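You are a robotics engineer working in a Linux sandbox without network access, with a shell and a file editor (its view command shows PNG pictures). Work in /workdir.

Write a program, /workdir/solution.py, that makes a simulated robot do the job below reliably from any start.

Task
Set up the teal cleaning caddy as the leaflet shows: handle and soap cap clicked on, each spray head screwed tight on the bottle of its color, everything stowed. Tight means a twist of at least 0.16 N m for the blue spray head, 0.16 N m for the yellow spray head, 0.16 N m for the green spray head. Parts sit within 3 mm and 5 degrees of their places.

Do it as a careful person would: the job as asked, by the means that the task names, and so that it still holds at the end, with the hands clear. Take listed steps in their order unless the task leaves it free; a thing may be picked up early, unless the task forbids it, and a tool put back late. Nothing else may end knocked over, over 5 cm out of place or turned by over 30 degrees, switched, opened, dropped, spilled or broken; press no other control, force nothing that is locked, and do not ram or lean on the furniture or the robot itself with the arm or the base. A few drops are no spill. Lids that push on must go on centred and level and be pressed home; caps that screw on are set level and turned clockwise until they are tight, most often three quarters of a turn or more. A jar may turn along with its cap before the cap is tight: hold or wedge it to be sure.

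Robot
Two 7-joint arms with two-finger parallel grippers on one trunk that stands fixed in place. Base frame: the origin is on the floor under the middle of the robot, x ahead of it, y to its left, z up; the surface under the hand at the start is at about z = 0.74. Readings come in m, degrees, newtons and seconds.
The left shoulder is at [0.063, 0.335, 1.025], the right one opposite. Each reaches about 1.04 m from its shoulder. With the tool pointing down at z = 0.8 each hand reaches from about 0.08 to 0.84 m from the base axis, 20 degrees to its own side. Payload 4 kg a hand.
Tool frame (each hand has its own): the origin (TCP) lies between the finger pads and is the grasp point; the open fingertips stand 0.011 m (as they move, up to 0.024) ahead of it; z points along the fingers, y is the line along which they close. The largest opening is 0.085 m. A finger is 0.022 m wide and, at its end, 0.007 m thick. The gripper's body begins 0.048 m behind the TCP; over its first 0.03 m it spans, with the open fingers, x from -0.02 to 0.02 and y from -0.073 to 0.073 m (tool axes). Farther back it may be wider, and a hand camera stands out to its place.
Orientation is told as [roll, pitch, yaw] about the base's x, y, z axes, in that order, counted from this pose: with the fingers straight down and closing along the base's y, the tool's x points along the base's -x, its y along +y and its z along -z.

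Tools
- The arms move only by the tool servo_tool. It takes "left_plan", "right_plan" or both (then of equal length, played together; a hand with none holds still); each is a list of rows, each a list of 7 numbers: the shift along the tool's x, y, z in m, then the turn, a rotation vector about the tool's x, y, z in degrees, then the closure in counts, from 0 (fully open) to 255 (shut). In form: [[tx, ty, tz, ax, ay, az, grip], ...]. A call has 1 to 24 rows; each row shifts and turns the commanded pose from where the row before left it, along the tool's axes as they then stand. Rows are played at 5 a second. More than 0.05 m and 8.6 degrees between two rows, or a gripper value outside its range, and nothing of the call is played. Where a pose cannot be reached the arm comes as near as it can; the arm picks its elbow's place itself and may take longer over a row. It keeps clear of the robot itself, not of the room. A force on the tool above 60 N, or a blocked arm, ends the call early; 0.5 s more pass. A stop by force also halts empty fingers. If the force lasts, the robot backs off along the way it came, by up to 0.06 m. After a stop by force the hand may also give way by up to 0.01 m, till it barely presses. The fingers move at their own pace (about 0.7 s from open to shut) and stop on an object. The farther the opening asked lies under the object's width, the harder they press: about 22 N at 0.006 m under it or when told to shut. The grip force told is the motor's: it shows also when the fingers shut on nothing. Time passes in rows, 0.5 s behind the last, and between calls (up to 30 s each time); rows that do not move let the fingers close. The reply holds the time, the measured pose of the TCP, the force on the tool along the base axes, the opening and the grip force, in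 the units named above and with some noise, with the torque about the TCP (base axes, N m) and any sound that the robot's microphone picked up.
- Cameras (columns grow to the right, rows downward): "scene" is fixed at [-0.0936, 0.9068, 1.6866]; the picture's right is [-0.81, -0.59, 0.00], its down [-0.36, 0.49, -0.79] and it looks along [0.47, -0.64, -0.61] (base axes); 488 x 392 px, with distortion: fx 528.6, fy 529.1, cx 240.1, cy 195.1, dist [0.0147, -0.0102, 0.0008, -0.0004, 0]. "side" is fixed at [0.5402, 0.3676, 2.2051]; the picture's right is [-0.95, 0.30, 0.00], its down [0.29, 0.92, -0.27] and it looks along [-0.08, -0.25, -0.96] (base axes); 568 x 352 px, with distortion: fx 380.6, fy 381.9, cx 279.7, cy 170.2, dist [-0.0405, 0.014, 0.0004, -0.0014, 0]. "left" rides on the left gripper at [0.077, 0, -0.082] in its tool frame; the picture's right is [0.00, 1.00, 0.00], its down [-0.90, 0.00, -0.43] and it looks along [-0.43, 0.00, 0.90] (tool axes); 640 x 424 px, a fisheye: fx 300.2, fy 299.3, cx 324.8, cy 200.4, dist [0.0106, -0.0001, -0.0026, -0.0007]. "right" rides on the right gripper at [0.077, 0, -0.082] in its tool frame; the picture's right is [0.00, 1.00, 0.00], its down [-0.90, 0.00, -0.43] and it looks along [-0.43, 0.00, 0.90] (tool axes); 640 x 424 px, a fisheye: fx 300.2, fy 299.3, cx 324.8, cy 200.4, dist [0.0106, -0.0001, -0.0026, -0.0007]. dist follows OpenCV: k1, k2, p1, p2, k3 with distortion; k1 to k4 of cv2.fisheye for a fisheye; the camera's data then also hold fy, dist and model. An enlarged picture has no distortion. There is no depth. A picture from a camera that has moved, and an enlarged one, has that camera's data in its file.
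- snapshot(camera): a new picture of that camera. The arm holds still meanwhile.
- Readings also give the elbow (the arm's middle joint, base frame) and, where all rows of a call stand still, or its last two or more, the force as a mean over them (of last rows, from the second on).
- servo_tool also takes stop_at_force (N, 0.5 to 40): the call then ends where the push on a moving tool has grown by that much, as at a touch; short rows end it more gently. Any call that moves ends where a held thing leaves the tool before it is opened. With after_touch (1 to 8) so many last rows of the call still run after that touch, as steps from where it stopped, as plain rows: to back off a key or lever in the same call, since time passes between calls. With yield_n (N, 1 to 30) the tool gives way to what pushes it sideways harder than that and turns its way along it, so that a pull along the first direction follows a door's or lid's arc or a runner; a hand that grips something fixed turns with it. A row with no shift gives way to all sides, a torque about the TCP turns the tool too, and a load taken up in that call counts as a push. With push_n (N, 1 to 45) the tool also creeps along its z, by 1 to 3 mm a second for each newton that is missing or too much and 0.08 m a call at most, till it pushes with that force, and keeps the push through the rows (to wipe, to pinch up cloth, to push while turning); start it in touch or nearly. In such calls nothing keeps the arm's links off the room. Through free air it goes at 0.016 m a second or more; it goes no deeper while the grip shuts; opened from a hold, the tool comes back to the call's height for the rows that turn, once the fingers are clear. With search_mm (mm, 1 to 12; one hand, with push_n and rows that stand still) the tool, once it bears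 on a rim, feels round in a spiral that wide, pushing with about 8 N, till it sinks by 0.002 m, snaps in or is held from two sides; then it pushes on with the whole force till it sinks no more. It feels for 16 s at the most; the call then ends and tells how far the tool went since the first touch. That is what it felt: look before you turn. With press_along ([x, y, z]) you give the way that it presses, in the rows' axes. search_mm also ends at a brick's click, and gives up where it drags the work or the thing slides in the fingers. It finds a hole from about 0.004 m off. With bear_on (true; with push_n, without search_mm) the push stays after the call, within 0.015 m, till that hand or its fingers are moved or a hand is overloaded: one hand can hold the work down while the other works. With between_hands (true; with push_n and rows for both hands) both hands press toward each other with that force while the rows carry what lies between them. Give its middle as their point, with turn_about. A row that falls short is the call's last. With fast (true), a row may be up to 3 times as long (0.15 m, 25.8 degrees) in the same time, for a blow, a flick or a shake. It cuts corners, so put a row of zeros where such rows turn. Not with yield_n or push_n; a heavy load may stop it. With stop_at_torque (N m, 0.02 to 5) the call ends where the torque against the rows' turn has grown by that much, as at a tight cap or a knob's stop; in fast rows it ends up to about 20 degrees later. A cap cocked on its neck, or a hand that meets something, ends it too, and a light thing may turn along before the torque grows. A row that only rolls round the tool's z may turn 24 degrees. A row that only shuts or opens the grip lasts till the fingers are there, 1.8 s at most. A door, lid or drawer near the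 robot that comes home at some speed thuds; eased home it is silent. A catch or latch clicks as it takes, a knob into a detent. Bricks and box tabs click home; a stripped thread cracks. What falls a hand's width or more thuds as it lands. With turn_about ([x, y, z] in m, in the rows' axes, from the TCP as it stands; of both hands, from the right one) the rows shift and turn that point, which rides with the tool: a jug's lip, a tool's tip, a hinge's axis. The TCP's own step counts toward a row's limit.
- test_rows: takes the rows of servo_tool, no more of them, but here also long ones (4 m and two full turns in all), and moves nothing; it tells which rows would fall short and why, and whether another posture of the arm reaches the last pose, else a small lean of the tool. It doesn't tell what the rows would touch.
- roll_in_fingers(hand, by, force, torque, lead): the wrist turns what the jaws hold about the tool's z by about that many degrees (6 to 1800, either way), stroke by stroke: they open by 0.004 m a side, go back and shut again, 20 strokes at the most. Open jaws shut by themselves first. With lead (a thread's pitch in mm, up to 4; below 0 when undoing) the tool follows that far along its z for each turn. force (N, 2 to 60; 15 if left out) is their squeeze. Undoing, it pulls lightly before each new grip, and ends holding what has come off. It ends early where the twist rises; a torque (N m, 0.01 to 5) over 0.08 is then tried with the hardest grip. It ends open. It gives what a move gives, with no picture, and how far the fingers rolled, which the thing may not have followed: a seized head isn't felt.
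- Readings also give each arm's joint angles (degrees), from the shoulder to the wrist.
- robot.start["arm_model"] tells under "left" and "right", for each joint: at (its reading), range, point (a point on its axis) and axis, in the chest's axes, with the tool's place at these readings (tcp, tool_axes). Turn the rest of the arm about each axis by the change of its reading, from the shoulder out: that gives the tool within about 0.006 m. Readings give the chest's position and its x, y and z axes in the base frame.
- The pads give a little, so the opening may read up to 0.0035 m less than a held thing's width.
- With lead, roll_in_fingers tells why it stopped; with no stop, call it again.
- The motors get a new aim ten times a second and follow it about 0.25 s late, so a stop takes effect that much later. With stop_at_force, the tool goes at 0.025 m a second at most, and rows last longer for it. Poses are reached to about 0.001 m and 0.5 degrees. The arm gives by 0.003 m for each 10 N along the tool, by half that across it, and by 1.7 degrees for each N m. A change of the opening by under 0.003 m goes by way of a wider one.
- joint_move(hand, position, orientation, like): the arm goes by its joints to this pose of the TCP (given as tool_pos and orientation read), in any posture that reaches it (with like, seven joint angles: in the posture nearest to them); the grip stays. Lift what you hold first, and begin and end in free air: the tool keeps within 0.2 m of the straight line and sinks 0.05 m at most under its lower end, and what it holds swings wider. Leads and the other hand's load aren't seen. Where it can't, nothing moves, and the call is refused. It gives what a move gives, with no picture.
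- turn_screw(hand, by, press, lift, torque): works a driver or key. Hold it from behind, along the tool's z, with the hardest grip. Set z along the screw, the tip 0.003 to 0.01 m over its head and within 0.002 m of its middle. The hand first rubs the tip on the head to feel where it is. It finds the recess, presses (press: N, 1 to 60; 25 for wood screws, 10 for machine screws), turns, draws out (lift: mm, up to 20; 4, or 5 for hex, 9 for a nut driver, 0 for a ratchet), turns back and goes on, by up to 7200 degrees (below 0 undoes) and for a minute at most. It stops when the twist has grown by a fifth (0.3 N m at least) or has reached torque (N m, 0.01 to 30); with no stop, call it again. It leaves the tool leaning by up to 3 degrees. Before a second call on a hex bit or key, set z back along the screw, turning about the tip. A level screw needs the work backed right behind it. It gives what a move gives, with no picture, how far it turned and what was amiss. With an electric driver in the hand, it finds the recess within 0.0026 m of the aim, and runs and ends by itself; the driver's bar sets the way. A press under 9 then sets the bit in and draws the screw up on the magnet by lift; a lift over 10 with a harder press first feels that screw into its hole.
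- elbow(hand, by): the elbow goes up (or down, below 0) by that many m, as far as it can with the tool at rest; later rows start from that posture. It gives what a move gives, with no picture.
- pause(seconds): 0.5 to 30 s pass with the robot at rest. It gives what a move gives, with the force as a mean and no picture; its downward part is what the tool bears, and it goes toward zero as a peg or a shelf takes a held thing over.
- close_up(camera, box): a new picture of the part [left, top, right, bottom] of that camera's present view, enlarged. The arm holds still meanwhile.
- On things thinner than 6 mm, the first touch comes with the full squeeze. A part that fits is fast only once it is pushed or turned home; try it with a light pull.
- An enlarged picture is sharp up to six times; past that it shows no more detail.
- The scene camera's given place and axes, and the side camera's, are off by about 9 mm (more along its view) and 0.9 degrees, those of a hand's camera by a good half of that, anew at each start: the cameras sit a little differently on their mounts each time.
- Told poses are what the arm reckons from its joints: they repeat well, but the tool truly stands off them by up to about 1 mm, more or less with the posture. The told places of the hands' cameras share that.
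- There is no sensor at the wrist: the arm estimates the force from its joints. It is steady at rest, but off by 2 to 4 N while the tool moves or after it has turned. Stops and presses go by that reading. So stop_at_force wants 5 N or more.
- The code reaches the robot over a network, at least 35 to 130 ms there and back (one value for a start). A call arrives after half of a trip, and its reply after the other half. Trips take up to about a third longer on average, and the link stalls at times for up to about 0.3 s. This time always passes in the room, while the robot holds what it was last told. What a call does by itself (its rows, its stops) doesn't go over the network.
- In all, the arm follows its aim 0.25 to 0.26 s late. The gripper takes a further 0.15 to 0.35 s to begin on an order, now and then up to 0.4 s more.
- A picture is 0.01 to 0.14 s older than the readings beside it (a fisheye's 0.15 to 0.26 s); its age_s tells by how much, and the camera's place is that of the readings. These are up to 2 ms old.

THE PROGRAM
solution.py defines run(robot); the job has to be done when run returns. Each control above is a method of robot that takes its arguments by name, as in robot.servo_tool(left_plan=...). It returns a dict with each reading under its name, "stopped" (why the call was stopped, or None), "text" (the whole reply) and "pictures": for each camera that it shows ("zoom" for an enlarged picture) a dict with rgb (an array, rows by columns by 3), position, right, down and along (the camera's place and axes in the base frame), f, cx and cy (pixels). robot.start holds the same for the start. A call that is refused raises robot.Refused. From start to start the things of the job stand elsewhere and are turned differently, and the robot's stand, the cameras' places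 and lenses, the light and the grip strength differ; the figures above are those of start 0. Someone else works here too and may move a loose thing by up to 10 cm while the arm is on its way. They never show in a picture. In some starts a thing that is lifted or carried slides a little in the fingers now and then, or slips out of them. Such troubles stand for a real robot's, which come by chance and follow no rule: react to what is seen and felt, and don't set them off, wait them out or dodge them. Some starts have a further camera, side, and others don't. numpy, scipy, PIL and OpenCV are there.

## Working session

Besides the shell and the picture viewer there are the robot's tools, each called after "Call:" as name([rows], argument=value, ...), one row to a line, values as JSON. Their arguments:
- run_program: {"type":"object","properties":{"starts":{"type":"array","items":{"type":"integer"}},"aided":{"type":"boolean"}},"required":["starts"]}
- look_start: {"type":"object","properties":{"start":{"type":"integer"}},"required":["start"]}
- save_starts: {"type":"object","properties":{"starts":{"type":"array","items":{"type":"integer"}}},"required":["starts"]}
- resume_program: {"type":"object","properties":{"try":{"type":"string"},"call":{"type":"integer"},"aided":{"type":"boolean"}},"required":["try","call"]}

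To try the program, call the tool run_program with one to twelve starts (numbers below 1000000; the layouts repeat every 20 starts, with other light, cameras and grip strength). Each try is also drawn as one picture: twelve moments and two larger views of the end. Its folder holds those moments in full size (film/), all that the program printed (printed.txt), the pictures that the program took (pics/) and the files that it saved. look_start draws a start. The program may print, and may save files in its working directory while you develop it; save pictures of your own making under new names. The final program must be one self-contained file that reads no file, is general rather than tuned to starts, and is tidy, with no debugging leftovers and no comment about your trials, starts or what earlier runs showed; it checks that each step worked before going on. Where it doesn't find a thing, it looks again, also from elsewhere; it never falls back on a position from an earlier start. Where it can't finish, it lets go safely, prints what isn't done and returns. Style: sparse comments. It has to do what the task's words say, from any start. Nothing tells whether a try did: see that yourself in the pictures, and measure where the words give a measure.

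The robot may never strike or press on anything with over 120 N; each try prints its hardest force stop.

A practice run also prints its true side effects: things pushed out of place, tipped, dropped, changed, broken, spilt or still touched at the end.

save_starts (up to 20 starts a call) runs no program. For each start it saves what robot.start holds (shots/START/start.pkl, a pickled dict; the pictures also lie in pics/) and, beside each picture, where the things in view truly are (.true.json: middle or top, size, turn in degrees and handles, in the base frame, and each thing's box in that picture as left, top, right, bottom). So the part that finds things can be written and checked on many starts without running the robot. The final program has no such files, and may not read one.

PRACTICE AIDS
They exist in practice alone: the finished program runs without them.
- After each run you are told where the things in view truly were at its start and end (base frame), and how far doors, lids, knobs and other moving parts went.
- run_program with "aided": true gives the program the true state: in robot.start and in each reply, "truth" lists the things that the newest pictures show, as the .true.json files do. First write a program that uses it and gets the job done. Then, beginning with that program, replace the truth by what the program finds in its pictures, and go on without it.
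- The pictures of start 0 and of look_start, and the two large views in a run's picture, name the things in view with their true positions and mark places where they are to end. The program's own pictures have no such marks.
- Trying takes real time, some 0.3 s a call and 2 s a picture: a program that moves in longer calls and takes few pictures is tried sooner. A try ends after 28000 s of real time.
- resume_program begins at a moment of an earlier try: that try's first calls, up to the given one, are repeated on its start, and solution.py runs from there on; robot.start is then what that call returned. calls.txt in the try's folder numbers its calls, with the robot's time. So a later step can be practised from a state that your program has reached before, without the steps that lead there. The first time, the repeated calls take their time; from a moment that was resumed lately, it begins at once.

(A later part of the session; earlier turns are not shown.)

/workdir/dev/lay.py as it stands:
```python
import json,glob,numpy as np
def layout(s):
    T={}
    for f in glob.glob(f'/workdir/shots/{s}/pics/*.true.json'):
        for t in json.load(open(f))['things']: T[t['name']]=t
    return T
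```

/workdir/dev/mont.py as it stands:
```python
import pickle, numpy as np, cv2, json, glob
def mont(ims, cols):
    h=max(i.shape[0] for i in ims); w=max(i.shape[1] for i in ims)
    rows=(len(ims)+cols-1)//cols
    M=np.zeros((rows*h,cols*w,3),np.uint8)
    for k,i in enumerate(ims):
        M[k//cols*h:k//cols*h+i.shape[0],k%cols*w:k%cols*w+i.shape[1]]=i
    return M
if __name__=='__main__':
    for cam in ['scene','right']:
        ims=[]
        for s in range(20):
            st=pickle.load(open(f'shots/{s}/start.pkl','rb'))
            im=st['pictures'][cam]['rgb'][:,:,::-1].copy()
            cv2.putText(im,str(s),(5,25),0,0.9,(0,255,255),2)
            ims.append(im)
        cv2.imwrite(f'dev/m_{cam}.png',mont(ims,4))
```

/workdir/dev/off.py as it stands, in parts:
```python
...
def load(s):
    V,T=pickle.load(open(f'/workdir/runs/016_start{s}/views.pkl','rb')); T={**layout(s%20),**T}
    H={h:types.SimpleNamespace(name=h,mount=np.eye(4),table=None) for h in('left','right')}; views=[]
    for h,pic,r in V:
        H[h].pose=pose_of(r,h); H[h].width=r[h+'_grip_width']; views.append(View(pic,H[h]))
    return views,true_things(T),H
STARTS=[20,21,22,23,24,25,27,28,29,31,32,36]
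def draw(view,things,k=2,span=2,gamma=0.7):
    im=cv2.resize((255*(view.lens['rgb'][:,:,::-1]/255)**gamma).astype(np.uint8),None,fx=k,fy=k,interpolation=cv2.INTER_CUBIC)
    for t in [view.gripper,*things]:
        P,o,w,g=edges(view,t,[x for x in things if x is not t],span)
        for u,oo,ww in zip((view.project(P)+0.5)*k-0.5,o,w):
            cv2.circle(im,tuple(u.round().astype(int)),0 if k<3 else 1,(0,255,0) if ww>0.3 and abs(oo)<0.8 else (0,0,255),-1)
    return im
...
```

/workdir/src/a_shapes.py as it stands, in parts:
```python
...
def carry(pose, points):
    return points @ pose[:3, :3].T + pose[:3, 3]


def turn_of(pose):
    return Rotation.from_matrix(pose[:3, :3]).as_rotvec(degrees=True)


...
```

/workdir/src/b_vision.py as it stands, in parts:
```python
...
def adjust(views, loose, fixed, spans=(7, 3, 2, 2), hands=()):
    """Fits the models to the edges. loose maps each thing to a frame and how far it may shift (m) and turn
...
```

```bash
cd /workdir; cat src/b_vision.py; cat dev/off.py; cat dev/t8.py; cat dev/t9.py
```

```text
# ---------------------------------------------------------------- pictures

CAMERA = np.array([0.077, 0.0, -0.082])
LENS = frame(CAMERA, (0, -25.5, 0)) @ spin(90)
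MOUNT_SLACK = (0.005, 0.005, 0.005, 0.4, 0.4, 0.4)
TONE_AXES = np.array([[1 / 3, 1 / 3, 1 / 3], [1, -1, 0], [0, 1, -1]], np.float32)
TONE_SLACK = np.array([0.15, 0.04, 0.04], np.float32)
TONES = {  # ranges of lightness, red over green and green over blue, as logarithms relative to the table
    "table": ((-0.4, 0.4), (-0.015, 0.015), (-0.03, 0.03)),
    "teal": ((-1.4, 0.0), (-1.6, -0.42), (-0.24, -0.08)),
    "blue": ((-1.1, 0.0), (-0.8, -0.25), (-0.9, -0.42)),
    "yellow": ((-0.9, 0.2), (0.0, 0.17), (0.45, 1.8)),
    "green": ((-1.2, 0.1), (-0.9, -0.3), (0.18, 0.9)),
    "purple": ((-0.8, 0.3), (0.0, 0.2), (-0.75, -0.33)),
    "orange": ((-1.1, 0.0), (0.24, 0.5), (0.22, 0.8)),
    "cream": ((-0.5, 0.2), (-0.05, 0.03), (0.09, 0.2)),
    "bristle": ((-0.8, 0.15), (-0.04, 0.03), (0.1, 0.27)),
    "wood": ((-0.9, -0.15), (0.08, 0.15), (0.1, 0.21)),
    "white": ((-0.35, 0.8), (-0.17, -0.06), (-0.21, -0.08)),
    "black": ((-3.0, -0.75), (-0.17, -0.03), (-0.21, -0.02)),
    "brown": ((-1.6, -0.45), (0.01, 0.11), (-0.15, 0.03)),
}


class View:
    """One picture of a hand's camera. The mount is the camera's correction, in the tool frame."""

    def __init__(self, picture, hand):
        self.lens, self.hand, self.tool = picture, hand, hand.pose.copy()
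        self.gripper = Thing("gripper", self.tool, gripper_shape(round(hand.width * 1000)))
        self.image = cv2.GaussianBlur(picture["rgb"].astype(np.float32), (0, 0), 0.7)
        self.maps = {}
        if hand.table is None:
            hand.table = self.table_colour()
        self.tone = np.log((self.image + 10) / hand.table) @ TONE_AXES.T

    def table_colour(self):
        x, y = np.meshgrid(np.arange(0.35, 0.8, 0.012), np.arange(-0.6, 0.6, 0.012))
        spots = self.project(np.c_[x.ravel(), y.ravel(), np.full(x.size, TABLE)])
        seen = np.log(self.sample(self.image, spots[self.framed(spots)]) + 10)
        usual = np.median(seen, axis=0)
        for share in (0.5, 0.25):
            usual = np.median(seen[np.argsort(norm(seen - usual, axis=1))[:int(len(seen) * share) + 1]], axis=0)
        return np.exp(usual)

    @property
    def camera(self):
        return self.tool @ self.hand.mount @ LENS

    def project(self, points):
        local = carry(inv(self.camera).astype(points.dtype), points)
        x, y, z = local[..., 0], local[..., 1], local[..., 2]
        r = np.hypot(x, y) + 1e-9
        angle = np.arctan2(r, z)
        a2 = np.minimum(angle * angle, 2)
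        k1, k2, k3, k4 = map(float, self.lens["dist"])
        scale = angle * (1 + a2 * (k1 + a2 * (k2 + a2 * (k3 + a2 * k4)))) / r
        return np.stack([self.lens["f"] * scale * x + self.lens["cx"], self.lens["fy"] * scale * y + self.lens["cy"]], -1)

    def framed(self, spots, margin=2):
        height, width = self.image.shape[:2]
        return ((spots > margin) & (spots < (width - 1 - margin, height - 1 - margin))).all(-1)

    @staticmethod
    def sample(image, spots):
        grid = spots.astype(np.float32).reshape(len(spots), -1, 2)
        values = cv2.remap(image, grid[..., 0], grid[..., 1], cv2.INTER_LINEAR, borderMode=cv2.BORDER_REPLICATE)
        return values.reshape(spots.shape[:-1] + image.shape[2:])

    def likeness(self, colour):
        """For each pixel, how well it has that colour, from 0 to 1."""
        if colour not in self.maps:
            low, high = np.array(TONES[colour], np.float32).T
            off = np.maximum(low - self.tone, self.tone - high).clip(0) / TONE_SLACK
            self.maps[colour] = np.exp(-0.5 * (off * off).sum(-1)).astype(np.float32)
        return self.maps[colour]

    def covered(self, things):
        mask = np.zeros(self.image.shape[:2], np.uint8)
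        eye = self.camera
        for thing in [self.gripper, *things]:
            for i, piece in enumerate(thing.shape.pieces):
                points = carry(thing.pose, np.r_[piece.corners, thing.shape.points[thing.shape.owner == i]])
                points = points[unit(points - eye[:3, 3]) @ eye[:3, 2] > 0.25]
                if len(points) > 2:
                    cv2.fillConvexPoly(mask, cv2.convexHull(self.project(points).round().astype(np.int32)), 1)
        return cv2.dilate(mask, np.ones((3, 3), np.uint8)).astype(bool)


def outline(view, thing, others):
    """Points on the thing's visible colour edges, the way out of each, and the colour within."""
    eye = view.camera[:3, 3]
    scene = [thing, *others] + ([] if thing is view.gripper else [view.gripper])
    points, outward, sources = [], [], []
    for piece in thing.shape.pieces:
        corners = carry(thing.pose, piece.corners)
        ahead = unit(corners.mean(0) - eye)
        rays = corners - eye
        if piece.rough or (rays @ ahead).min() < 0.01:
            continue
        across = unit(np.cross(ahead, (0.31, 0.53, 0.79)))
        flat = rays @ np.c_[across, np.cross(ahead, across)] / (rays @ ahead)[:, None]
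        ring = cv2.convexHull(flat.astype(np.float32), returnPoints=False).ravel()
        ring = np.r_[ring, ring[0]]
        run = np.r_[0, np.cumsum(norm(np.diff(flat[ring], axis=0), axis=1))]
        at = np.arange(0.003, run[-1], max(2.5 / view.lens["f"], run[-1] / 120))
        i = np.searchsorted(run, at) - 1
        a, b = corners[ring[i]], corners[ring[i + 1]]
        p = a + (b - a) * ((at - run[i]) / (run[i + 1] - run[i]))[:, None]
        points.append(p)
        outward.append(side_of(p - eye, b - a, p - corners.mean(0)))
        sources += [piece] * len(p)
    if not points:
        return np.zeros((0, 3)), np.zeros((0, 3)), np.array([])
    points, outward = np.concatenate(points), np.concatenate(outward)
    step = outward * (1.2 / view.lens["f"] * norm(points - eye, axis=1))[:, None]
    _, hits, _ = cast(eye, np.r_[points - step, points + 1.5 * step], scene)
    keep = np.array([within is own and (beyond is None or beyond.colour != own.colour)
                     for own, within, beyond in zip(sources, hits, hits[len(points):])])
    points, outward, colours = points[keep], outward[keep], np.array([s.colour for s in sources])[keep]
    if thing.shape.marks:
        rim, inward = carry(thing.pose, thing.shape.marks[0]), thing.shape.marks[1] @ thing.pose[:3, :3].T
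        depth, _, owners = cast(eye, np.r_[rim - 0.001 * inward, rim + 0.002 * inward], scene)
        free = ((owners == thing) & (depth > np.tile(norm(rim - eye, axis=1), 2) - 0.003)).reshape(2, -1).all(0)
        keep = free & ((unit(eye - rim) * inward).sum(1) < 0.03)
        points = np.r_[points, rim[keep]]
        outward = np.r_[outward, side_of(rim - eye, np.cross(inward, thing.pose[:3, 2]), inward)[keep]]
        colours = np.r_[colours, ["rim"] * keep.sum()]
    return points, outward, colours


def side_of(rays, tangents, toward):
    n = unit(np.cross(rays, tangents))
    return n * np.sign((n * toward).sum(1))[:, None]


def edges(view, thing, others, span):
    """Seeks the outline's edges within span pixels. Gives the points, how many pixels each edge lies
    outside its point, how clear it is, and the pixels that it moves for each metre of the point."""
    points, outward, colours = outline(view, thing, others)
    spots = view.project(points)
    keep = view.framed(spots, 4)
    if keep.sum() < 8:
        return np.zeros((0, 3)), np.zeros(0), np.zeros(0), np.zeros((0, 3))
    points, outward, colours, spots = points[keep], outward[keep], colours[keep], spots[keep]
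    tangent = unit(view.project(points + 1e-5 * np.cross(outward, unit(points - view.camera[:3, 3]))) - spots)
    across = tangent[:, ::-1] * (1, -1)
    gain = ((view.project(points + 1e-5 * outward) - spots) * across).sum(1) / 1e-5
    across *= np.sign(gain)[:, None]
    steps = np.arange(-span - 6, span + 6.1, 0.5)
    lines = spots[:, None] + steps[:, None] * across[:, None]
    shades = sum(view.sample(view.image, lines + t * tangent[:, None]) for t in (-0.8, 0, 0.8)) / 3 / view.hand.table
    change = np.zeros(lines.shape[:2])
    change[:, 1:-1] = norm((shades[:, 2:] - shades[:, :-2]) @ TONE_AXES.T * (0.5, 1, 1), axis=2)
    fitting = (np.roll(shades, 2, 1).sum(2) > np.roll(shades, -2, 1).sum(2)).astype(float)
    for colour in set(colours) - {"rim"}:
        like = view.sample(view.likeness(colour), lines[colours == colour])
        within = np.maximum(np.roll(like, 3, 1), np.roll(like, 5, 1))
        fitting[colours == colour] = within * (1 - 0.9 * np.minimum(np.roll(like, -3, 1), np.roll(like, -5, 1)))
    peak = (change >= np.roll(change, 1, 1)) & (change >= np.roll(change, -1, 1))
    clear = change ** 2 / (change ** 2 + 0.025 ** 2) * (0.15 + 0.85 * fitting)
    rows, centre = np.arange(len(points)), np.zeros(len(points))
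    if span > 3:
        shifts = np.array([s for s in itertools.product(np.arange(-span, span + 0.1), repeat=2) if norm(s) <= span])
        ridge = cv2.GaussianBlur(clear * peak * (1 + change), (9, 1), 2)
        votes = ridge[rows, np.rint(2 * (shifts @ across.T - steps[0])).astype(int)].mean(1)
        centre = across @ shifts[np.argmax(votes * (1 - 0.1 * (norm(shifts, axis=1) / span) ** 2))]
    apart = abs(steps - centre[:, None])
    merit = clear * peak * np.sqrt(change) * np.exp(-0.5 * (apart / min(span, 2.5)) ** 2) * (apart < 3.4)
    best = merit.argmax(1).clip(1, len(steps) - 2)
    a, b, c = (change[rows, best + k] for k in (-1, 0, 1))
    offsets = steps[best] + 0.25 * np.clip((a - c) / np.minimum(a - 2 * b + c, -1e-9), -1, 1)
    return points, offsets, clear[rows, best] * (merit[rows, best] > 0), outward * abs(gain)[:, None]


def adjust(views, loose, fixed, spans=(7, 3, 2, 2), hands=()):
    """Fits the models to the edges. loose maps each thing to a frame and how far it may shift (m) and turn
    (degrees) in it. The camera mounts of the given hands are fitted too, held by their finger pads."""
    frames = [pivot for pivot, _ in loose.values()]
    spread = np.concatenate([s for _, s in loose.values()] + [MOUNT_SLACK for _ in hands])
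    total = np.zeros(len(spread))

    def levers(pivot, points, gain):
        return np.c_[gain @ pivot[:3, :3], np.radians(np.cross(points - pivot[:3, 3], gain) @ pivot[:3, :3])]

    for span in spans:
        rows, offsets, weights = [], [], []
        for view in views:
            for k, thing in enumerate([*loose, *([view.gripper] if hands else [])]):
                own = thing is view.gripper
                others = [] if own else [t for t in (*loose, *fixed) if t is not thing]
                points, offset, clear, gain = edges(view, thing, others, span * (3 if own and span > 3 else 1))
                row = np.zeros((len(points), len(total)))
                if not own:
                    row[:, 6 * k:6 * k + 6] = levers(frames[k], points, gain)
                if view.hand in hands:
                    m = 6 * (len(loose) + hands.index(view.hand))
                    row[:, m:m + 6] = -levers(view.tool @ frame(CAMERA), points, gain)
                rows.append(row * spread)
                offsets.append(offset)
                weights.append(clear / (0.2 ** 2 * (len(points) + 30)))
        rows, offsets, weights = map(np.concatenate, (rows, offsets, weights))
        step = np.zeros(len(total))
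        for scale in np.geomspace(2 * span, max(0.4, span / 5), 6):
            weighted = rows.T * (weights / (1 + ((offsets - rows @ step) / scale) ** 2))
            step = np.linalg.solve(weighted @ rows + np.eye(len(total)), weighted @ offsets - total)
        total += step
        moves = [frame(s[:3], s[3:]) for s in (step * spread).reshape(-1, 6)]
        for thing, pivot, move in zip(loose, frames, moves):
            thing.pose = pivot @ move @ inv(pivot) @ thing.pose
        for hand, move in zip(hands, moves[len(loose):]):
            hand.mount = frame(CAMERA) @ move @ frame(-CAMERA) @ hand.mount


def match(shape, stance, spots, views, masks, count):
    """How well the pictures' colours fit the shape, standing in that stance at each (x, y, yaw)."""
    cos, sin = (f(np.radians(spots[:, 2:])).astype(np.float32) for f in (np.cos, np.sin))
    shift = np.c_[spots[:, :2], np.zeros(len(spots))].astype(np.float32)[:, None]

    def spun(v):
        x, y, z = v.astype(np.float32).T
        return np.stack([cos * x - sin * y, sin * x + cos * y, np.broadcast_to(z, (len(spots), len(z)))], -1)

    score = 1
    for colour, patch in shape.patches.items():
        patch = patch[:max(5, count // len(shape.patches))]
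        points = spun(carry(stance, shape.points[patch])) + shift
        normals = spun(shape.normals[patch] @ stance[:3, :3].T)
        sums = np.zeros((2, 2, len(spots)))
        for view, mask in zip(views, masks):
            back = view.camera[:3, 3].astype(np.float32) - points
            distance = norm(back, axis=2)
            facing = (back * normals).sum(2) / distance
            probes = [(points, facing > 0.15)]
            if count > 20:
                probes.append((points + normals * (0.004 + 0.008 * distance[..., None]), abs(facing) < 0.3))
            for total, (probe, used) in zip(sums, probes):
                pixels = view.project(probe)
                used = used & view.framed(pixels)
                u, v = np.where(used[..., None], pixels + 0.5, 0).astype(int).transpose(2, 0, 1)
                weight = (used & ~mask[v, u]) * np.minimum(0.4 / distance, 1) ** 2
                total += (weight * view.likeness(colour)[v, u]).sum(1), weight.sum(1)
        doubt = 0.04 * len(patch)
        within, around = sums[0, 0] / (sums[0, 1] + doubt), sums[1, 0] / (sums[1, 1] + doubt)
        score = score * (0.03 + within * (1 - 0.8 * around))
    return score ** (1 / len(shape.patches))


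def support(thing, views, others):
    """How well the pictures bear the thing out where it is thought to be, from 0 to 1, and on how many points."""
    found = count = 0
    for view in views:
        _, offset, clear, _ = edges(view, thing, others, 2)
        found, count = found + (np.minimum(2 * clear, 1) * np.exp(-(offset / 1.1) ** 2)).sum(), count + len(offset)
    colours = match(thing.shape, thing.pose, np.zeros((1, 3)), views, [v.covered(hiding(v, thing, others)) for v in views], 300)
    return np.sqrt(found / (count + 15) * colours[0]), count


def hiding(view, thing, others):
    """Those of the others that stand between the camera and a good part of the thing."""
    points = carry(thing.pose, thing.shape.points[:60])
    eye = view.camera[:3, 3]
    depth, _, owners = cast(eye, points, others)
    ahead = owners[depth < norm(points - eye, axis=1) - 0.002]
    return [t for t in others if (ahead == t).sum() > 3]


def resting(thing, rise=0.0005):
    """The freedom of a thing that rests on something level."""
    upright = thing.tilt < 20
    return frame(thing.place), (0.01, 0.01, rise, 0.1, 0.1, 10 if thing.shape.repeat or not upright else 0.01)


def search(name, stance, area, views, others, tries=4):
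    """Seeks a thing in the area (x from, x to, y from, y to). Gives the best find and its support."""
    shape = SHAPES[name]
    step = np.clip(shape.radius / 9, 0.005, 0.014)
    repeat = shape.repeat if stance[2, 2] > 0.9 else 360
    yaws = np.arange(0, repeat, 15) if repeat else [0]
    grid = np.array(np.meshgrid(np.arange(*area[:2], step), np.arange(*area[2:], step))).reshape(2, -1).T
    middles = np.c_[grid, np.full(len(grid), carry(stance, shape.middle)[2])]
    for other in others:
        free = other.shape.distance(carry(inv(other.pose), middles)) > 0.005
        grid, middles = grid[free], middles[free]
    spots = np.c_[np.repeat(grid, len(yaws), axis=0), np.tile(yaws, len(grid))]
    masks = [view.covered([t for t in others if t.name not in SCENERY]) for view in views]

    def best(spots, count, keep):
        scores = np.concatenate([match(shape, stance, spots[i:i + 20000], views, masks, count)
                                 for i in range(0, len(spots), 20000)])
        order = np.argsort(-scores)[:keep]
        return spots[order], scores[order]

    if not len(spots):
        return None, 0
    for count, keep in ((10, max(1500, len(spots) // 40)), (45, 400), (150, 150)):
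        spots, scores = best(spots, count, keep)
    rng, finds, top = np.random.default_rng(0), [], scores[0]
    while len(spots) and len(finds) < tries and scores[0] > 0.5 * top:
        spot = spots[0]
        for width in (1, 0.5, 0.25):
            nearby = spot + rng.normal(size=(60, 3)) * (step, step, 10 * bool(repeat)) * width
            spot = best(np.r_[[spot], nearby], 240, 1)[0][0]
        flips = (0, 180) if name == "caddy" else (0,)
        for flip in flips:
            thing = Thing(name, frame((*spot[:2], 0), (0, 0, spot[2] + flip)) @ stance)
            adjust(views, {thing: resting(thing)}, others, (6, 3, 2))
            finds.append((thing, support(thing, views, others)[0]))
        apart = (norm(spots[:, :2] - spots[0, :2], axis=1) > 3 * step) | \
                (abs((spots[:, 2] - spots[0, 2] + repeat / 2) % max(repeat, 1) - repeat / 2) > 40)
        spots, scores = spots[apart], scores[apart]
    search.all = finds
    return max(finds, key=lambda find: find[1])


def table_top(views):
    """The corners of the table's top."""
    cell, origin = 0.01, np.array([0.1, -1.1])
    grid = np.stack(np.meshgrid(np.arange(120), np.arange(220)), -1) * cell + origin
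    points = np.concatenate([grid, np.full(grid.shape[:2] + (1,), TABLE)], -1)
    seen = total = 0
    for view in views:
        pixels = view.project(points)
        weight = view.framed(pixels) * (1 - view.sample(view.covered([]).astype(np.float32), pixels))
        weight /= norm(points - view.camera[:3, 3], axis=2) ** 2
        seen, total = seen + weight * view.sample(view.likeness("table"), pixels), total + weight
    mask = cv2.morphologyEx((seen > 0.55 * total + 0.2).astype(np.uint8), cv2.MORPH_OPEN, np.ones((5, 5), np.uint8))
    table_top.m = seen / (total + 0.3), mask
    return cv2.boxPoints(cv2.minAreaRect(cv2.findNonZero(mask))) * cell + origin


SCENERY = ("stand", "holder", "leaflet", "wall")
"""offline helpers"""
import sys,pickle,glob,time,types
sys.path.insert(0,'/workdir/dev')
from mont import mont
from lay import layout
for _f in sorted(glob.glob('/workdir/src/[a-x]_*.py')): exec(compile(open(_f).read(),_f,'exec'))
TRUE={'caddy':'cleaning caddy','leaflet':'leaflet','handle':'caddy handle','dryer box':'dryer sheet box','soap':'soap bottle','bag roll':'trash bag roll','eraser':'eraser pad','brush':'scrub brush','soap cap':'soap cap','stand':'drying stand','holder':'slotted holder'}
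for _c in COLOURS: TRUE[_c+' head']=_c+' spray head'; TRUE[_c+' bottle']=_c+' spray bottle'
def true_things(T):
    out={}
    for n,k in TRUE.items():
        if k in T:
            t=T[k]; P=frame([*t['centre'][:2],t['foot_top_z'][0]],(0,0,t['yaw']+(90 if n=='holder' else 0)))
            if 'head' in n: P=P@frame((0.013,0,0.1))
            out[n]=Thing(n,P)
    return out
def pose_of(r,h):
    P=frame(r[h+'_tool_pos']); P[:3,:3]=Rotation.from_euler('xyz',r[h+'_orientation'],degrees=True).as_matrix(); return P@DOWN
def load(s):
    V,T=pickle.load(open(f'/workdir/runs/016_start{s}/views.pkl','rb')); T={**layout(s%20),**T}
    H={h:types.SimpleNamespace(name=h,mount=np.eye(4),table=None) for h in('left','right')}; views=[]
    for h,pic,r in V:
        H[h].pose=pose_of(r,h); H[h].width=r[h+'_grip_width']; views.append(View(pic,H[h]))
    return views,true_things(T),H
STARTS=[20,21,22,23,24,25,27,28,29,31,32,36]
def draw(view,things,k=2,span=2,gamma=0.7):
    im=cv2.resize((255*(view.lens['rgb'][:,:,::-1]/255)**gamma).astype(np.uint8),None,fx=k,fy=k,interpolation=cv2.INTER_CUBIC)
    for t in [view.gripper,*things]:
        P,o,w,g=edges(view,t,[x for x in things if x is not t],span)
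        for u,oo,ww in zip((view.project(P)+0.5)*k-0.5,o,w):
            cv2.circle(im,tuple(u.round().astype(int)),0 if k<3 else 1,(0,255,0) if ww>0.3 and abs(oo)<0.8 else (0,0,255),-1)
    return im
class Zoom(View):
    def __init__(s,pic,table):
        s.told=np.eye(4); s.told[:3]=np.array([pic[k] for k in("right","down","along","position")]).T
        h=types.SimpleNamespace(pose=s.told@inv(LENS),width=0.085,mount=np.eye(4),table=np.float32(table)); View.__init__(s,pic,h)
    def project(s,P):
        l=carry(inv(s.told),P); return l[...,:2]/np.maximum(l[...,2:],1e-3)*s.lens['f']+[s.lens['cx'],s.lens['cy']]
from off import *
np.set_printoptions(linewidth=200,suppress=True)
ORDER=['caddy','handle','blue head','yellow head','green head','leaflet','blue bottle','yellow bottle','green bottle','dryer box','soap','bag roll','eraser','brush','soap cap']
for s in map(int,sys.argv[1:]):
    t0=time.time(); V,T,H=load(s); hands=list(H.values())
    adjust(V[:4],{},[],(8,4,3),hands); F=[]; out=[]
    for n in ORDER:
        z=TABLE+(0.12 if 'head' in n else 0.006 if n=='handle' else 0)
        t,sc=search(n,frame((0,0,z)),(.28,1.0,-.7,.7),V,F); F.append(t)
        e=1000*norm(t.place-T[n].place) if n in T else -1; rp=t.shape.repeat
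        ey=abs((yaw_of(t.pose)-yaw_of(T[n].pose)+rp/2)%rp-rp/2) if rp and n in T else 0
        other=max([b for a,b in search.all if norm(a.place-t.place)>0.01 or (rp==360 and abs(wrap(yaw_of(a.pose)-yaw_of(t.pose)))>20)]+[0])
        out.append('%s%s %.2f/%.2f'%(n[0]+n.split()[-1][:2],' **%.0fmm %.0fd'%(e,ey) if e>4 or ey>4 else '',sc,other))
    print(s,'%.0fs'%(time.time()-t0),' '.join(out).replace('0.','.'),F[5].place[:2].round(3),round(yaw_of(F[5].pose)),flush=True)
from off import *
np.set_printoptions(linewidth=200,suppress=True)
ims=[];cal=pickle.load(open('dev/cal.pkl','rb'))
for s in STARTS:
    V,T,H=load(s); hands=list(H.values())
    adjust(V[:4],{},[],(8,4,3),hands)
    c=table_top(V); a,m=table_top.m; im=np.dstack([a*255,a*255,m*255]).astype(np.uint8)
    cv2.polylines(im,[((c-[.1,-1.1])*100).round().astype(int)],True,(0,255,0)); ims.append(im)
    print(s,c.round(2).tolist(),*[np.r_[(carry(h.mount,CAMERA)-carry(cal[s][0][h.name],CAMERA))*1000,turn_of(h.mount@inv(cal[s][0][h.name]))].round(1) for h in hands])
cv2.imwrite('dev/t.png',mont(ims,12))
```

```bash
cd /workdir; cat dev/lib0.py dev/lib1.py dev/e2.py; cat dev/t4.py dev/t7.py dev/lay.py dev/mont.py dev/sheet.py dev/last.sh
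```

```text
import numpy as np, pickle, cv2, time
from scipy.spatial.transform import Rotation as Rot
R0=np.diag([-1.,1,-1])
CAM_P=np.array([0.077,0,-0.082]); CAM_A=np.array([-0.4308,0,0.9024])
def ori2R(o): return Rot.from_euler('xyz',o,degrees=True).as_matrix()@R0
def R2ori(R): return Rot.from_matrix(R@R0.T).as_euler('xyz',degrees=True)
def proj(pic,P):
    P=np.atleast_2d(P)-pic['position']
    x,y,z=P@pic['right'],P@pic['down'],P@pic['along']
    m=pic.get('model')
    if m=='fisheye':
        r=np.hypot(x,y)+1e-12; t=np.arctan2(r,z); k=pic['dist']
        td=t*(1+k[0]*t**2+k[1]*t**4+k[2]*t**6+k[3]*t**8)
        a,b=td*x/r,td*y/r
    else:
        a,b=x/z,y/z
        if m=='radial':
            k1,k2,p1,p2,k3=pic['dist']; r2=a*a+b*b; s=1+k1*r2+k2*r2**2+k3*r2**3
            a,b=a*s+2*p1*a*b+p2*(r2+2*a*a), b*s+p1*(r2+2*b*b)+2*p2*a*b
    return np.stack([pic['f']*a+pic['cx'],pic.get('fy',pic['f'])*b+pic['cy']],1)
def things(r):
    t=r['truth']
    if isinstance(t,dict): t=t.get('things',t)
    return {x['name']:x for x in t}
def look(robot,hand,target,dist,tilt,yaw,half,zoom=True):
    """camera looks at target from dist; tilt: degrees from straight down; half: half-size in m"""
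    R=ori2R([0,-(tilt-25.5),0]); R=Rot.from_euler('z',yaw,degrees=True).as_matrix()@R
    a=R@CAM_A; p=np.array(target)-a*dist-R@CAM_P
    r=robot.joint_move(hand=hand,position=p.tolist(),orientation=R2ori(R).tolist())
    h=300*np.arctan(half/dist)
    return robot.close_up(camera=hand,box=[int(325-h),int(max(0,200-h)),int(325+h),int(200+h)])
def Rz(a): return Rot.from_euler('z',a,degrees=True).as_matrix()
def wrap(a): return (a+180)%360-180
def mk(yaw,pitch=0): return Rz(yaw)@ori2R([0,-pitch,0])
def split(R):
    z=R[:,2]; ax=np.cross([0,0,-1],z); s=np.linalg.norm(ax)
    t=ax/s*np.arctan2(s,-z[2]) if s>1e-9 else np.zeros(3)
    F=Rot.from_rotvec(-t).as_matrix()@R
    return t,np.degrees(np.arctan2(-F[0,1],F[1,1]))
class Hand:
    def __init__(s,robot,name):
        s.robot,s.name=robot,name; s.grip=0; s.sh=np.array([0.06,0.33 if name=='left' else -0.33,1.025]); s.read(robot.start)
        if s.width<0.08: s.grip=255
    def read(s,r):
        n=s.name; s.r=r; s.p=np.array(r[n+'_tool_pos']); s.R=ori2R(r[n+'_orientation']); s.width=r[n+'_grip_width']; s.q=r[n+'_joint angles']
        return r
    def show(s,tag=''):
        r,n=s.r,s.name
        extra={k:v for k,v in r.items() if not k.startswith(('left','right','chest','stopped in')) and k not in('text','truth','pictures','time_s','arm_model') and v is not None}; extra={k:str(v)[:100] for k,v in extra.items()}
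        print(tag,n[0],r[n+'_tool_pos'],r[n+'_orientation'],'F',r.get(n+'_mean force',r[n+'_contact_force']),'T',r[n+'_ft_torque'],'w',s.width,r[n+'_grasp_force'],'q7',s.q[6],extra)
    def rows(s,rows,**k):
        for i in range(0,len(rows),24):
            r=s.read(s.robot.servo_tool(**{s.name+'_plan':[[float(v) for v in x[:6]]+[int(x[6])] for x in rows[i:i+24]]},**k))
            if r['stopped']: break
        return r
    def psi(s,p,R):
        w=p-0.31*R[:,2]-s.sh; phi=np.degrees(np.arctan2(w[1],w[0])); return phi+180+wrap(split(R)[1]-phi-180)
    def go(s,p,R=None,step=0.04,dyaw=None,**k):
        p=np.array(p,float); R=s.R if R is None else R
        t0,y0=split(s.R); t1,y1=split(R)
        dy=dyaw if dyaw is not None else wrap(y1-y0) if abs(wrap(y1-y0))<15 else s.psi(p,R)-s.psi(s.p,s.R)
        n=int(max(1,np.ceil(np.linalg.norm(p-s.p)/step),np.ceil((abs(dy)+np.degrees(np.linalg.norm(t1-t0)))/8)))
        rows=[];pp,RR=s.p,s.R
        for i in range(1,n+1):
            f=i/n; p1=s.p+(p-s.p)*f; R1=Rot.from_rotvec(t0+(t1-t0)*f).as_matrix()@Rz(y0+dy*f)@R0
            rows.append([*(RR.T@(p1-pp)),*Rot.from_matrix(RR.T@R1).as_rotvec(degrees=True),s.grip]); pp,RR=p1,R1
        if not k: rows+=[[0]*6+[s.grip]]*2
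        return s.rows(rows,**k)
    def jaw(s,w):
        s.grip=int(np.clip(255*(1-w/0.085),0,255)); return s.rows([[0]*6+[s.grip]]*2)
    def jump(s,p,R): return s.read(s.robot.joint_move(hand=s.name,position=list(map(float,p)),orientation=R2ori(R).tolist()))
    def pause(s,t=0.5): return s.read(s.robot.pause(seconds=t))
def tru(robot,names,cam='side'):
    T=things(robot.snapshot(camera=cam))
    for n in names:
        t=T.get(n); print('   ',n,t and (t['centre'],t['yaw'],t['tilt'],t['foot_top_z'],{k:v for k,v in t.items() if k not in('name','centre','yaw','tilt','foot_top_z','size','box')}))
    return T
def rel(robot,n):
    T=things(robot.snapshot(camera='side')); a,b=T[n+' spray head'],T[n+' spray bottle']; c=T['cleaning caddy']
    print('    head',a['yaw'],a['tilt'],a['foot_top_z'][1],'bottle',b['yaw'],b['tilt'],'rel',wrap(a['yaw']-b['yaw']),'caddy',c['centre'][:2],c['yaw']); return T
def run(robot):
    L,Rr=Hand(robot,'left'),Hand(robot,'right')
    out=[]
    def rec(r,h,pic): out.append((h.name,pic,{k:v for k,v in r.items() if k.startswith(h.name)}))
    for h in(L,Rr): rec(robot.start,h,robot.start['pictures'][h.name])
    T=things(robot.start)
    for x,y,z,yaw in((0.42,0.40,1.10,40),(0.60,0.30,1.12,150)):
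        plans={}
        for h,s in((L,1),(Rr,-1)):
            y0=split(h.R)[1]; n=14; rows=[]; pp,RR=h.p,h.R
            for i in range(1,n+1):
                f=i/n; p1=h.p+(np.array([x,s*y,z])-h.p)*f; R1=Rz(y0+(s*yaw-y0)*f)@R0
                rows.append([*map(float,RR.T@(p1-pp)),*map(float,Rot.from_matrix(RR.T@R1).as_rotvec(degrees=True)),0]); pp,RR=p1,R1
            plans[h.name+'_plan']=rows+[[0]*7]*2
        r=robot.servo_tool(**plans)
        for h in(L,Rr):
            h.read(r); h.show(); s=robot.snapshot(camera=h.name); rec(r,h,s['pictures'][h.name]); T.update(things(s))
    pickle.dump((out,T),open('views.pkl','wb'))
from off import *
import collections
D=collections.defaultdict(list); cal={}
for s in STARTS:
    V,T,H=load(s); hands=list(H.values())
    adjust(V[:4],{},[],(8,4,3),hands)
    old={n:t.pose.copy() for n,t in T.items()}
    free=[t for n,t in T.items() if n not in('stand','holder','leaflet')]
    adjust(V,{t:(frame(t.place),(.0006,.0006,.0001,.01,.01,.5)) for t in free},[t for t in T.values() if t not in free],(5,3,2),hands)
    cal[s]=({h.name:h.mount for h in hands},{n:t.pose for n,t in T.items()})
    for v in V:
        for t in free+[v.gripper]:
            P,o,w,g=edges(v,t,[x for x in T.values() if x is not t],3); k=(w>0.3)&(norm(g,axis=1)>600)
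            L=carry(inv(t.pose),P[k])*1000; n=unit(g[k])@t.pose[:3,:3]; mm=o[k]/norm(g[k],axis=1)*1000
            for l,nn,m in zip(L,n,mm):
                kind=t.name.split()[-1]
                if kind=='gripper': key=(kind,tuple(np.round(nn*[1,np.sign(l[1]),1]*1.2).astype(int).tolist()))
                elif abs(nn[2])<0.12: key=(kind,'side',int(l[2]//20*20))
                else: key=(kind,'up' if nn[2]>0 else 'down',int(np.round(l[2])) if kind not in('handle','head') else int(l[2]//10*10))
                D[key].append(m)
pickle.dump(cal,open('dev/cal.pkl','wb'))
last=None
for k in sorted(D,key=lambda k:(k[0],str(k[1]),k[-1])):
    if len(D[k])>70:
        if k[0]!=last: print('\n'+k[0],end=': '); last=k[0]
        q=np.percentile(D[k],[25,50,75]); print(*k[1:],'%.1f~%.1f |'%(q[1],(q[2]-q[0])/2),end=' ')
from off import *
np.set_printoptions(linewidth=200,suppress=True)
E=[];M=[];G=[];B=[]
for s in STARTS:
    V,T,H=load(s); hands=list(H.values())
    adjust(V[:4],{},[],(8,4,3),hands)
    old={n:t.pose.copy() for n,t in T.items()}
    free=[t for n,t in T.items() if n not in('stand','holder','leaflet')]
    adjust(V,{t:(frame(t.place),(.003,.003,.0002,.01,.01,1)) for t in free},[t for t in T.values() if t not in free],(5,3,2),hands)
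    E.append([1000*norm(t.place-old[t.name][:3,3]) for t in free]); M+=[np.r_[(carry(h.mount,CAMERA)-CAMERA)*1000,turn_of(h.mount)] for h in hands]
    for v in V[:4]:
        P,o,w,g=edges(v,v.gripper,[],3); n=unit(g)@v.tool[:3,:3]; G+=list(o[(n[:,0]>.5)&(n[:,2]>.4)&(w>.1)])
    for v in V:
        t=T['caddy']; q=Thing('caddy',t.pose.copy()); adjust([v],{q:(frame(q.place),(.003,.003,.01,.01,.01,1))},[x for x in T.values() if x is not t],(3,2,2))
        if len(edges(v,t,[],2)[0])>250: B.append(q.place[2]-TABLE)
print(np.mean(E,0).round(1),np.mean(E).round(2),'mount',np.mean(M,0).round(2),np.std(M,0).round(2),'tip',np.median(G).round(2),'caddy z',np.percentile(B,[16,50,84]).round(4))
import json,glob,numpy as np
def layout(s):
    T={}
    for f in glob.glob(f'/workdir/shots/{s}/pics/*.true.json'):
        for t in json.load(open(f))['things']: T[t['name']]=t
    return T
import pickle, numpy as np, cv2, json, glob
def mont(ims, cols):
    h=max(i.shape[0] for i in ims); w=max(i.shape[1] for i in ims)
    rows=(len(ims)+cols-1)//cols
    M=np.zeros((rows*h,cols*w,3),np.uint8)
    for k,i in enumerate(ims):
        M[k//cols*h:k//cols*h+i.shape[0],k%cols*w:k%cols*w+i.shape[1]]=i
    return M
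if __name__=='__main__':
    for cam in ['scene','right']:
        ims=[]
        for s in range(20):
            st=pickle.load(open(f'shots/{s}/start.pkl','rb'))
            im=st['pictures'][cam]['rgb'][:,:,::-1].copy()
            cv2.putText(im,str(s),(5,25),0,0.9,(0,255,255),2)
            ims.append(im)
        cv2.imwrite(f'dev/m_{cam}.png',mont(ims,4))
import cv2,glob,sys
sys.path.insert(0,'dev')
from mont import mont
# usage: sheet.py dir pattern from to cols scale flip
d,pat=sys.argv[1],sys.argv[2]; a,b,cols=map(int,sys.argv[3:6]); sc=float(sys.argv[6]); flip=len(sys.argv)>7
fs=sorted(glob.glob(f'{d}/{pat}'))[a:b or None]
ims=[]
for f in fs:
    i=cv2.imread(f)
    if flip: i=i[::-1,::-1].copy()
    i=cv2.resize(i,None,fx=sc,fy=sc,interpolation=cv2.INTER_AREA if sc<1 else cv2.INTER_CUBIC)
    cv2.putText(i,f.split('/')[-1][:-4],(3,14),0,0.5,(0,255,255),1); ims.append(i)
cv2.imwrite('dev/t.png',mont(ims,cols))
d=$(ls -d runs/* | tail -1); echo $d; cut -c1-${1:-260} $d/printed.txt
```

View /workdir/start0/pics/000_scene.png

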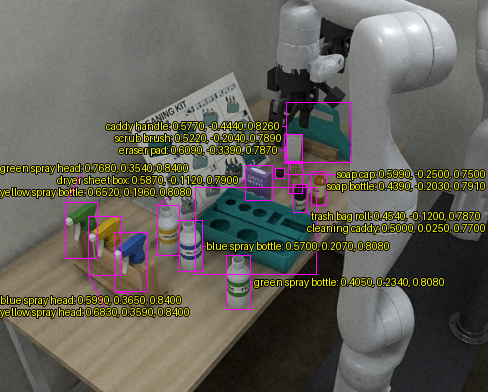

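```bash
cd /workdir; export OMP_NUM_THREADS=1 OPENBLAS_NUM_THREADS=1; cat > dev/t10.py <<'E'
from off import *
np.set_printoptions(linewidth=200,suppress=True)
ims=[];cal=pickle.load(open('dev/cal.pkl','rb'))
for s in STARTS:
    V,T,H=load(s); hands=list(H.values())
    adjust(V[:4],{},[],(8,4,3),hands)
    print(s,*[np.r_[(carry(cal[s][0][h.name],CAMERA)-CAMERA)*1000,turn_of(cal[s][0][h.name])].round(1) for h in hands],'err',*[((carry(h.mount,CAMERA)-carry(cal[s][0][h.name],CAMERA))*1000).round(1) for h in hands])
    if s in(22,24,27):
        for v in V[:4]:
            ims.append(draw(v,[],k=1)[230:424,90:560])
cv2.imwrite('dev/t.png',mont(ims,4))
E
python3 dev/t10.py
```

```text
20 [-1.8  3.7  0.  -0.3 -0.4 -0.4] [ 1.2 -1.5 -4.6 -0.1 -0.   0.1] err [-0.5  0.7 -0.7] [-0.  -0.   1.1]
21 [ 1.1  2.5 -2.2 -0.  -0.3  0.1] [0.7 1.6 0.4 0.2 0.1 0. ] err [-0.5 -0.3 -0.7] [ 0.2 -0.3  0. ]
22 [  0.4   2.4 -13.7   0.2   0.3  -0.6] [-4.2 -8.6  2.3 -0.5 -0.2  0.2] err [ 0.5  0.8 10. ] [ 4.1  1.8 -0.9]
23 [-1.8  1.   1.6  0.  -0.2  0.3] [ 1.1  1.9 -0.4 -0.2 -0.2  0.3] err [-0.2 -0.6  0.4] [-0.2 -0.3  0.2]
24 [ 2.1  0.5 -5.8  0.4  0.4  0.5] [-4.1  3.1  6.7  0.2 -0.7 -0.4] err [ 0.4 -1.3  3.8] [-0.8  0.3 -7.4]
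25 [-10.    1.9  14.2   0.1   0.4   0.3] [-2.2 -0.2  7.5 -0.4 -0.   0.5] err [ 0.3 -0.5  1.3] [-0.1 -0.6 -8.6]
27 [-7.2 -0.1  6.  -0.1  0.  -0.3] [-7.7  1.4  8.6 -0.2  0.1  0.1] err [-0.   0.3  0.1] [ 5.1 -2.6 -6.2]
28 [-5.2  0.5  5.6  0.4 -0.9 -0.1] [-1.3 -1.5 -1.7  0.2  0.3 -0.3] err [-1.2 -0.4 -1.4] [ 0.3  0.1 -0. ]
29 [-1.7  4.5  0.2 -0.1 -0.5 -0.2] [-3.7 -3.1  2.6 -0.4 -0.1  0.6] err [-0.4  0.2 -0.2] [-0.1 -0.4 -0.5]
31 [-1.2  2.7 -1.3 -0.3 -0.4  0.3] [ 1.9  2.1 -0.5  0.1 -0.1 -0.1] err [-0.4 -0.2  0.1] [-0.1 -0.2 -0.5]
32 [ 3.4 -7.7 -3.8  0.1 -0.  -0.3] [ 2.3  3.2 -0.5 -0.   0.  -0.2] err [-0.1  0.8  2.9] [0.  0.2 0.1]
36 [ 5.3  1.6  1.3 -0.5 -0.1  0.1] [ 0.3 -2.4  4.4  1.1 -0.2  0. ] err [-0.2  0.4 -0.3] [-5.  -3.5  3.7]
```

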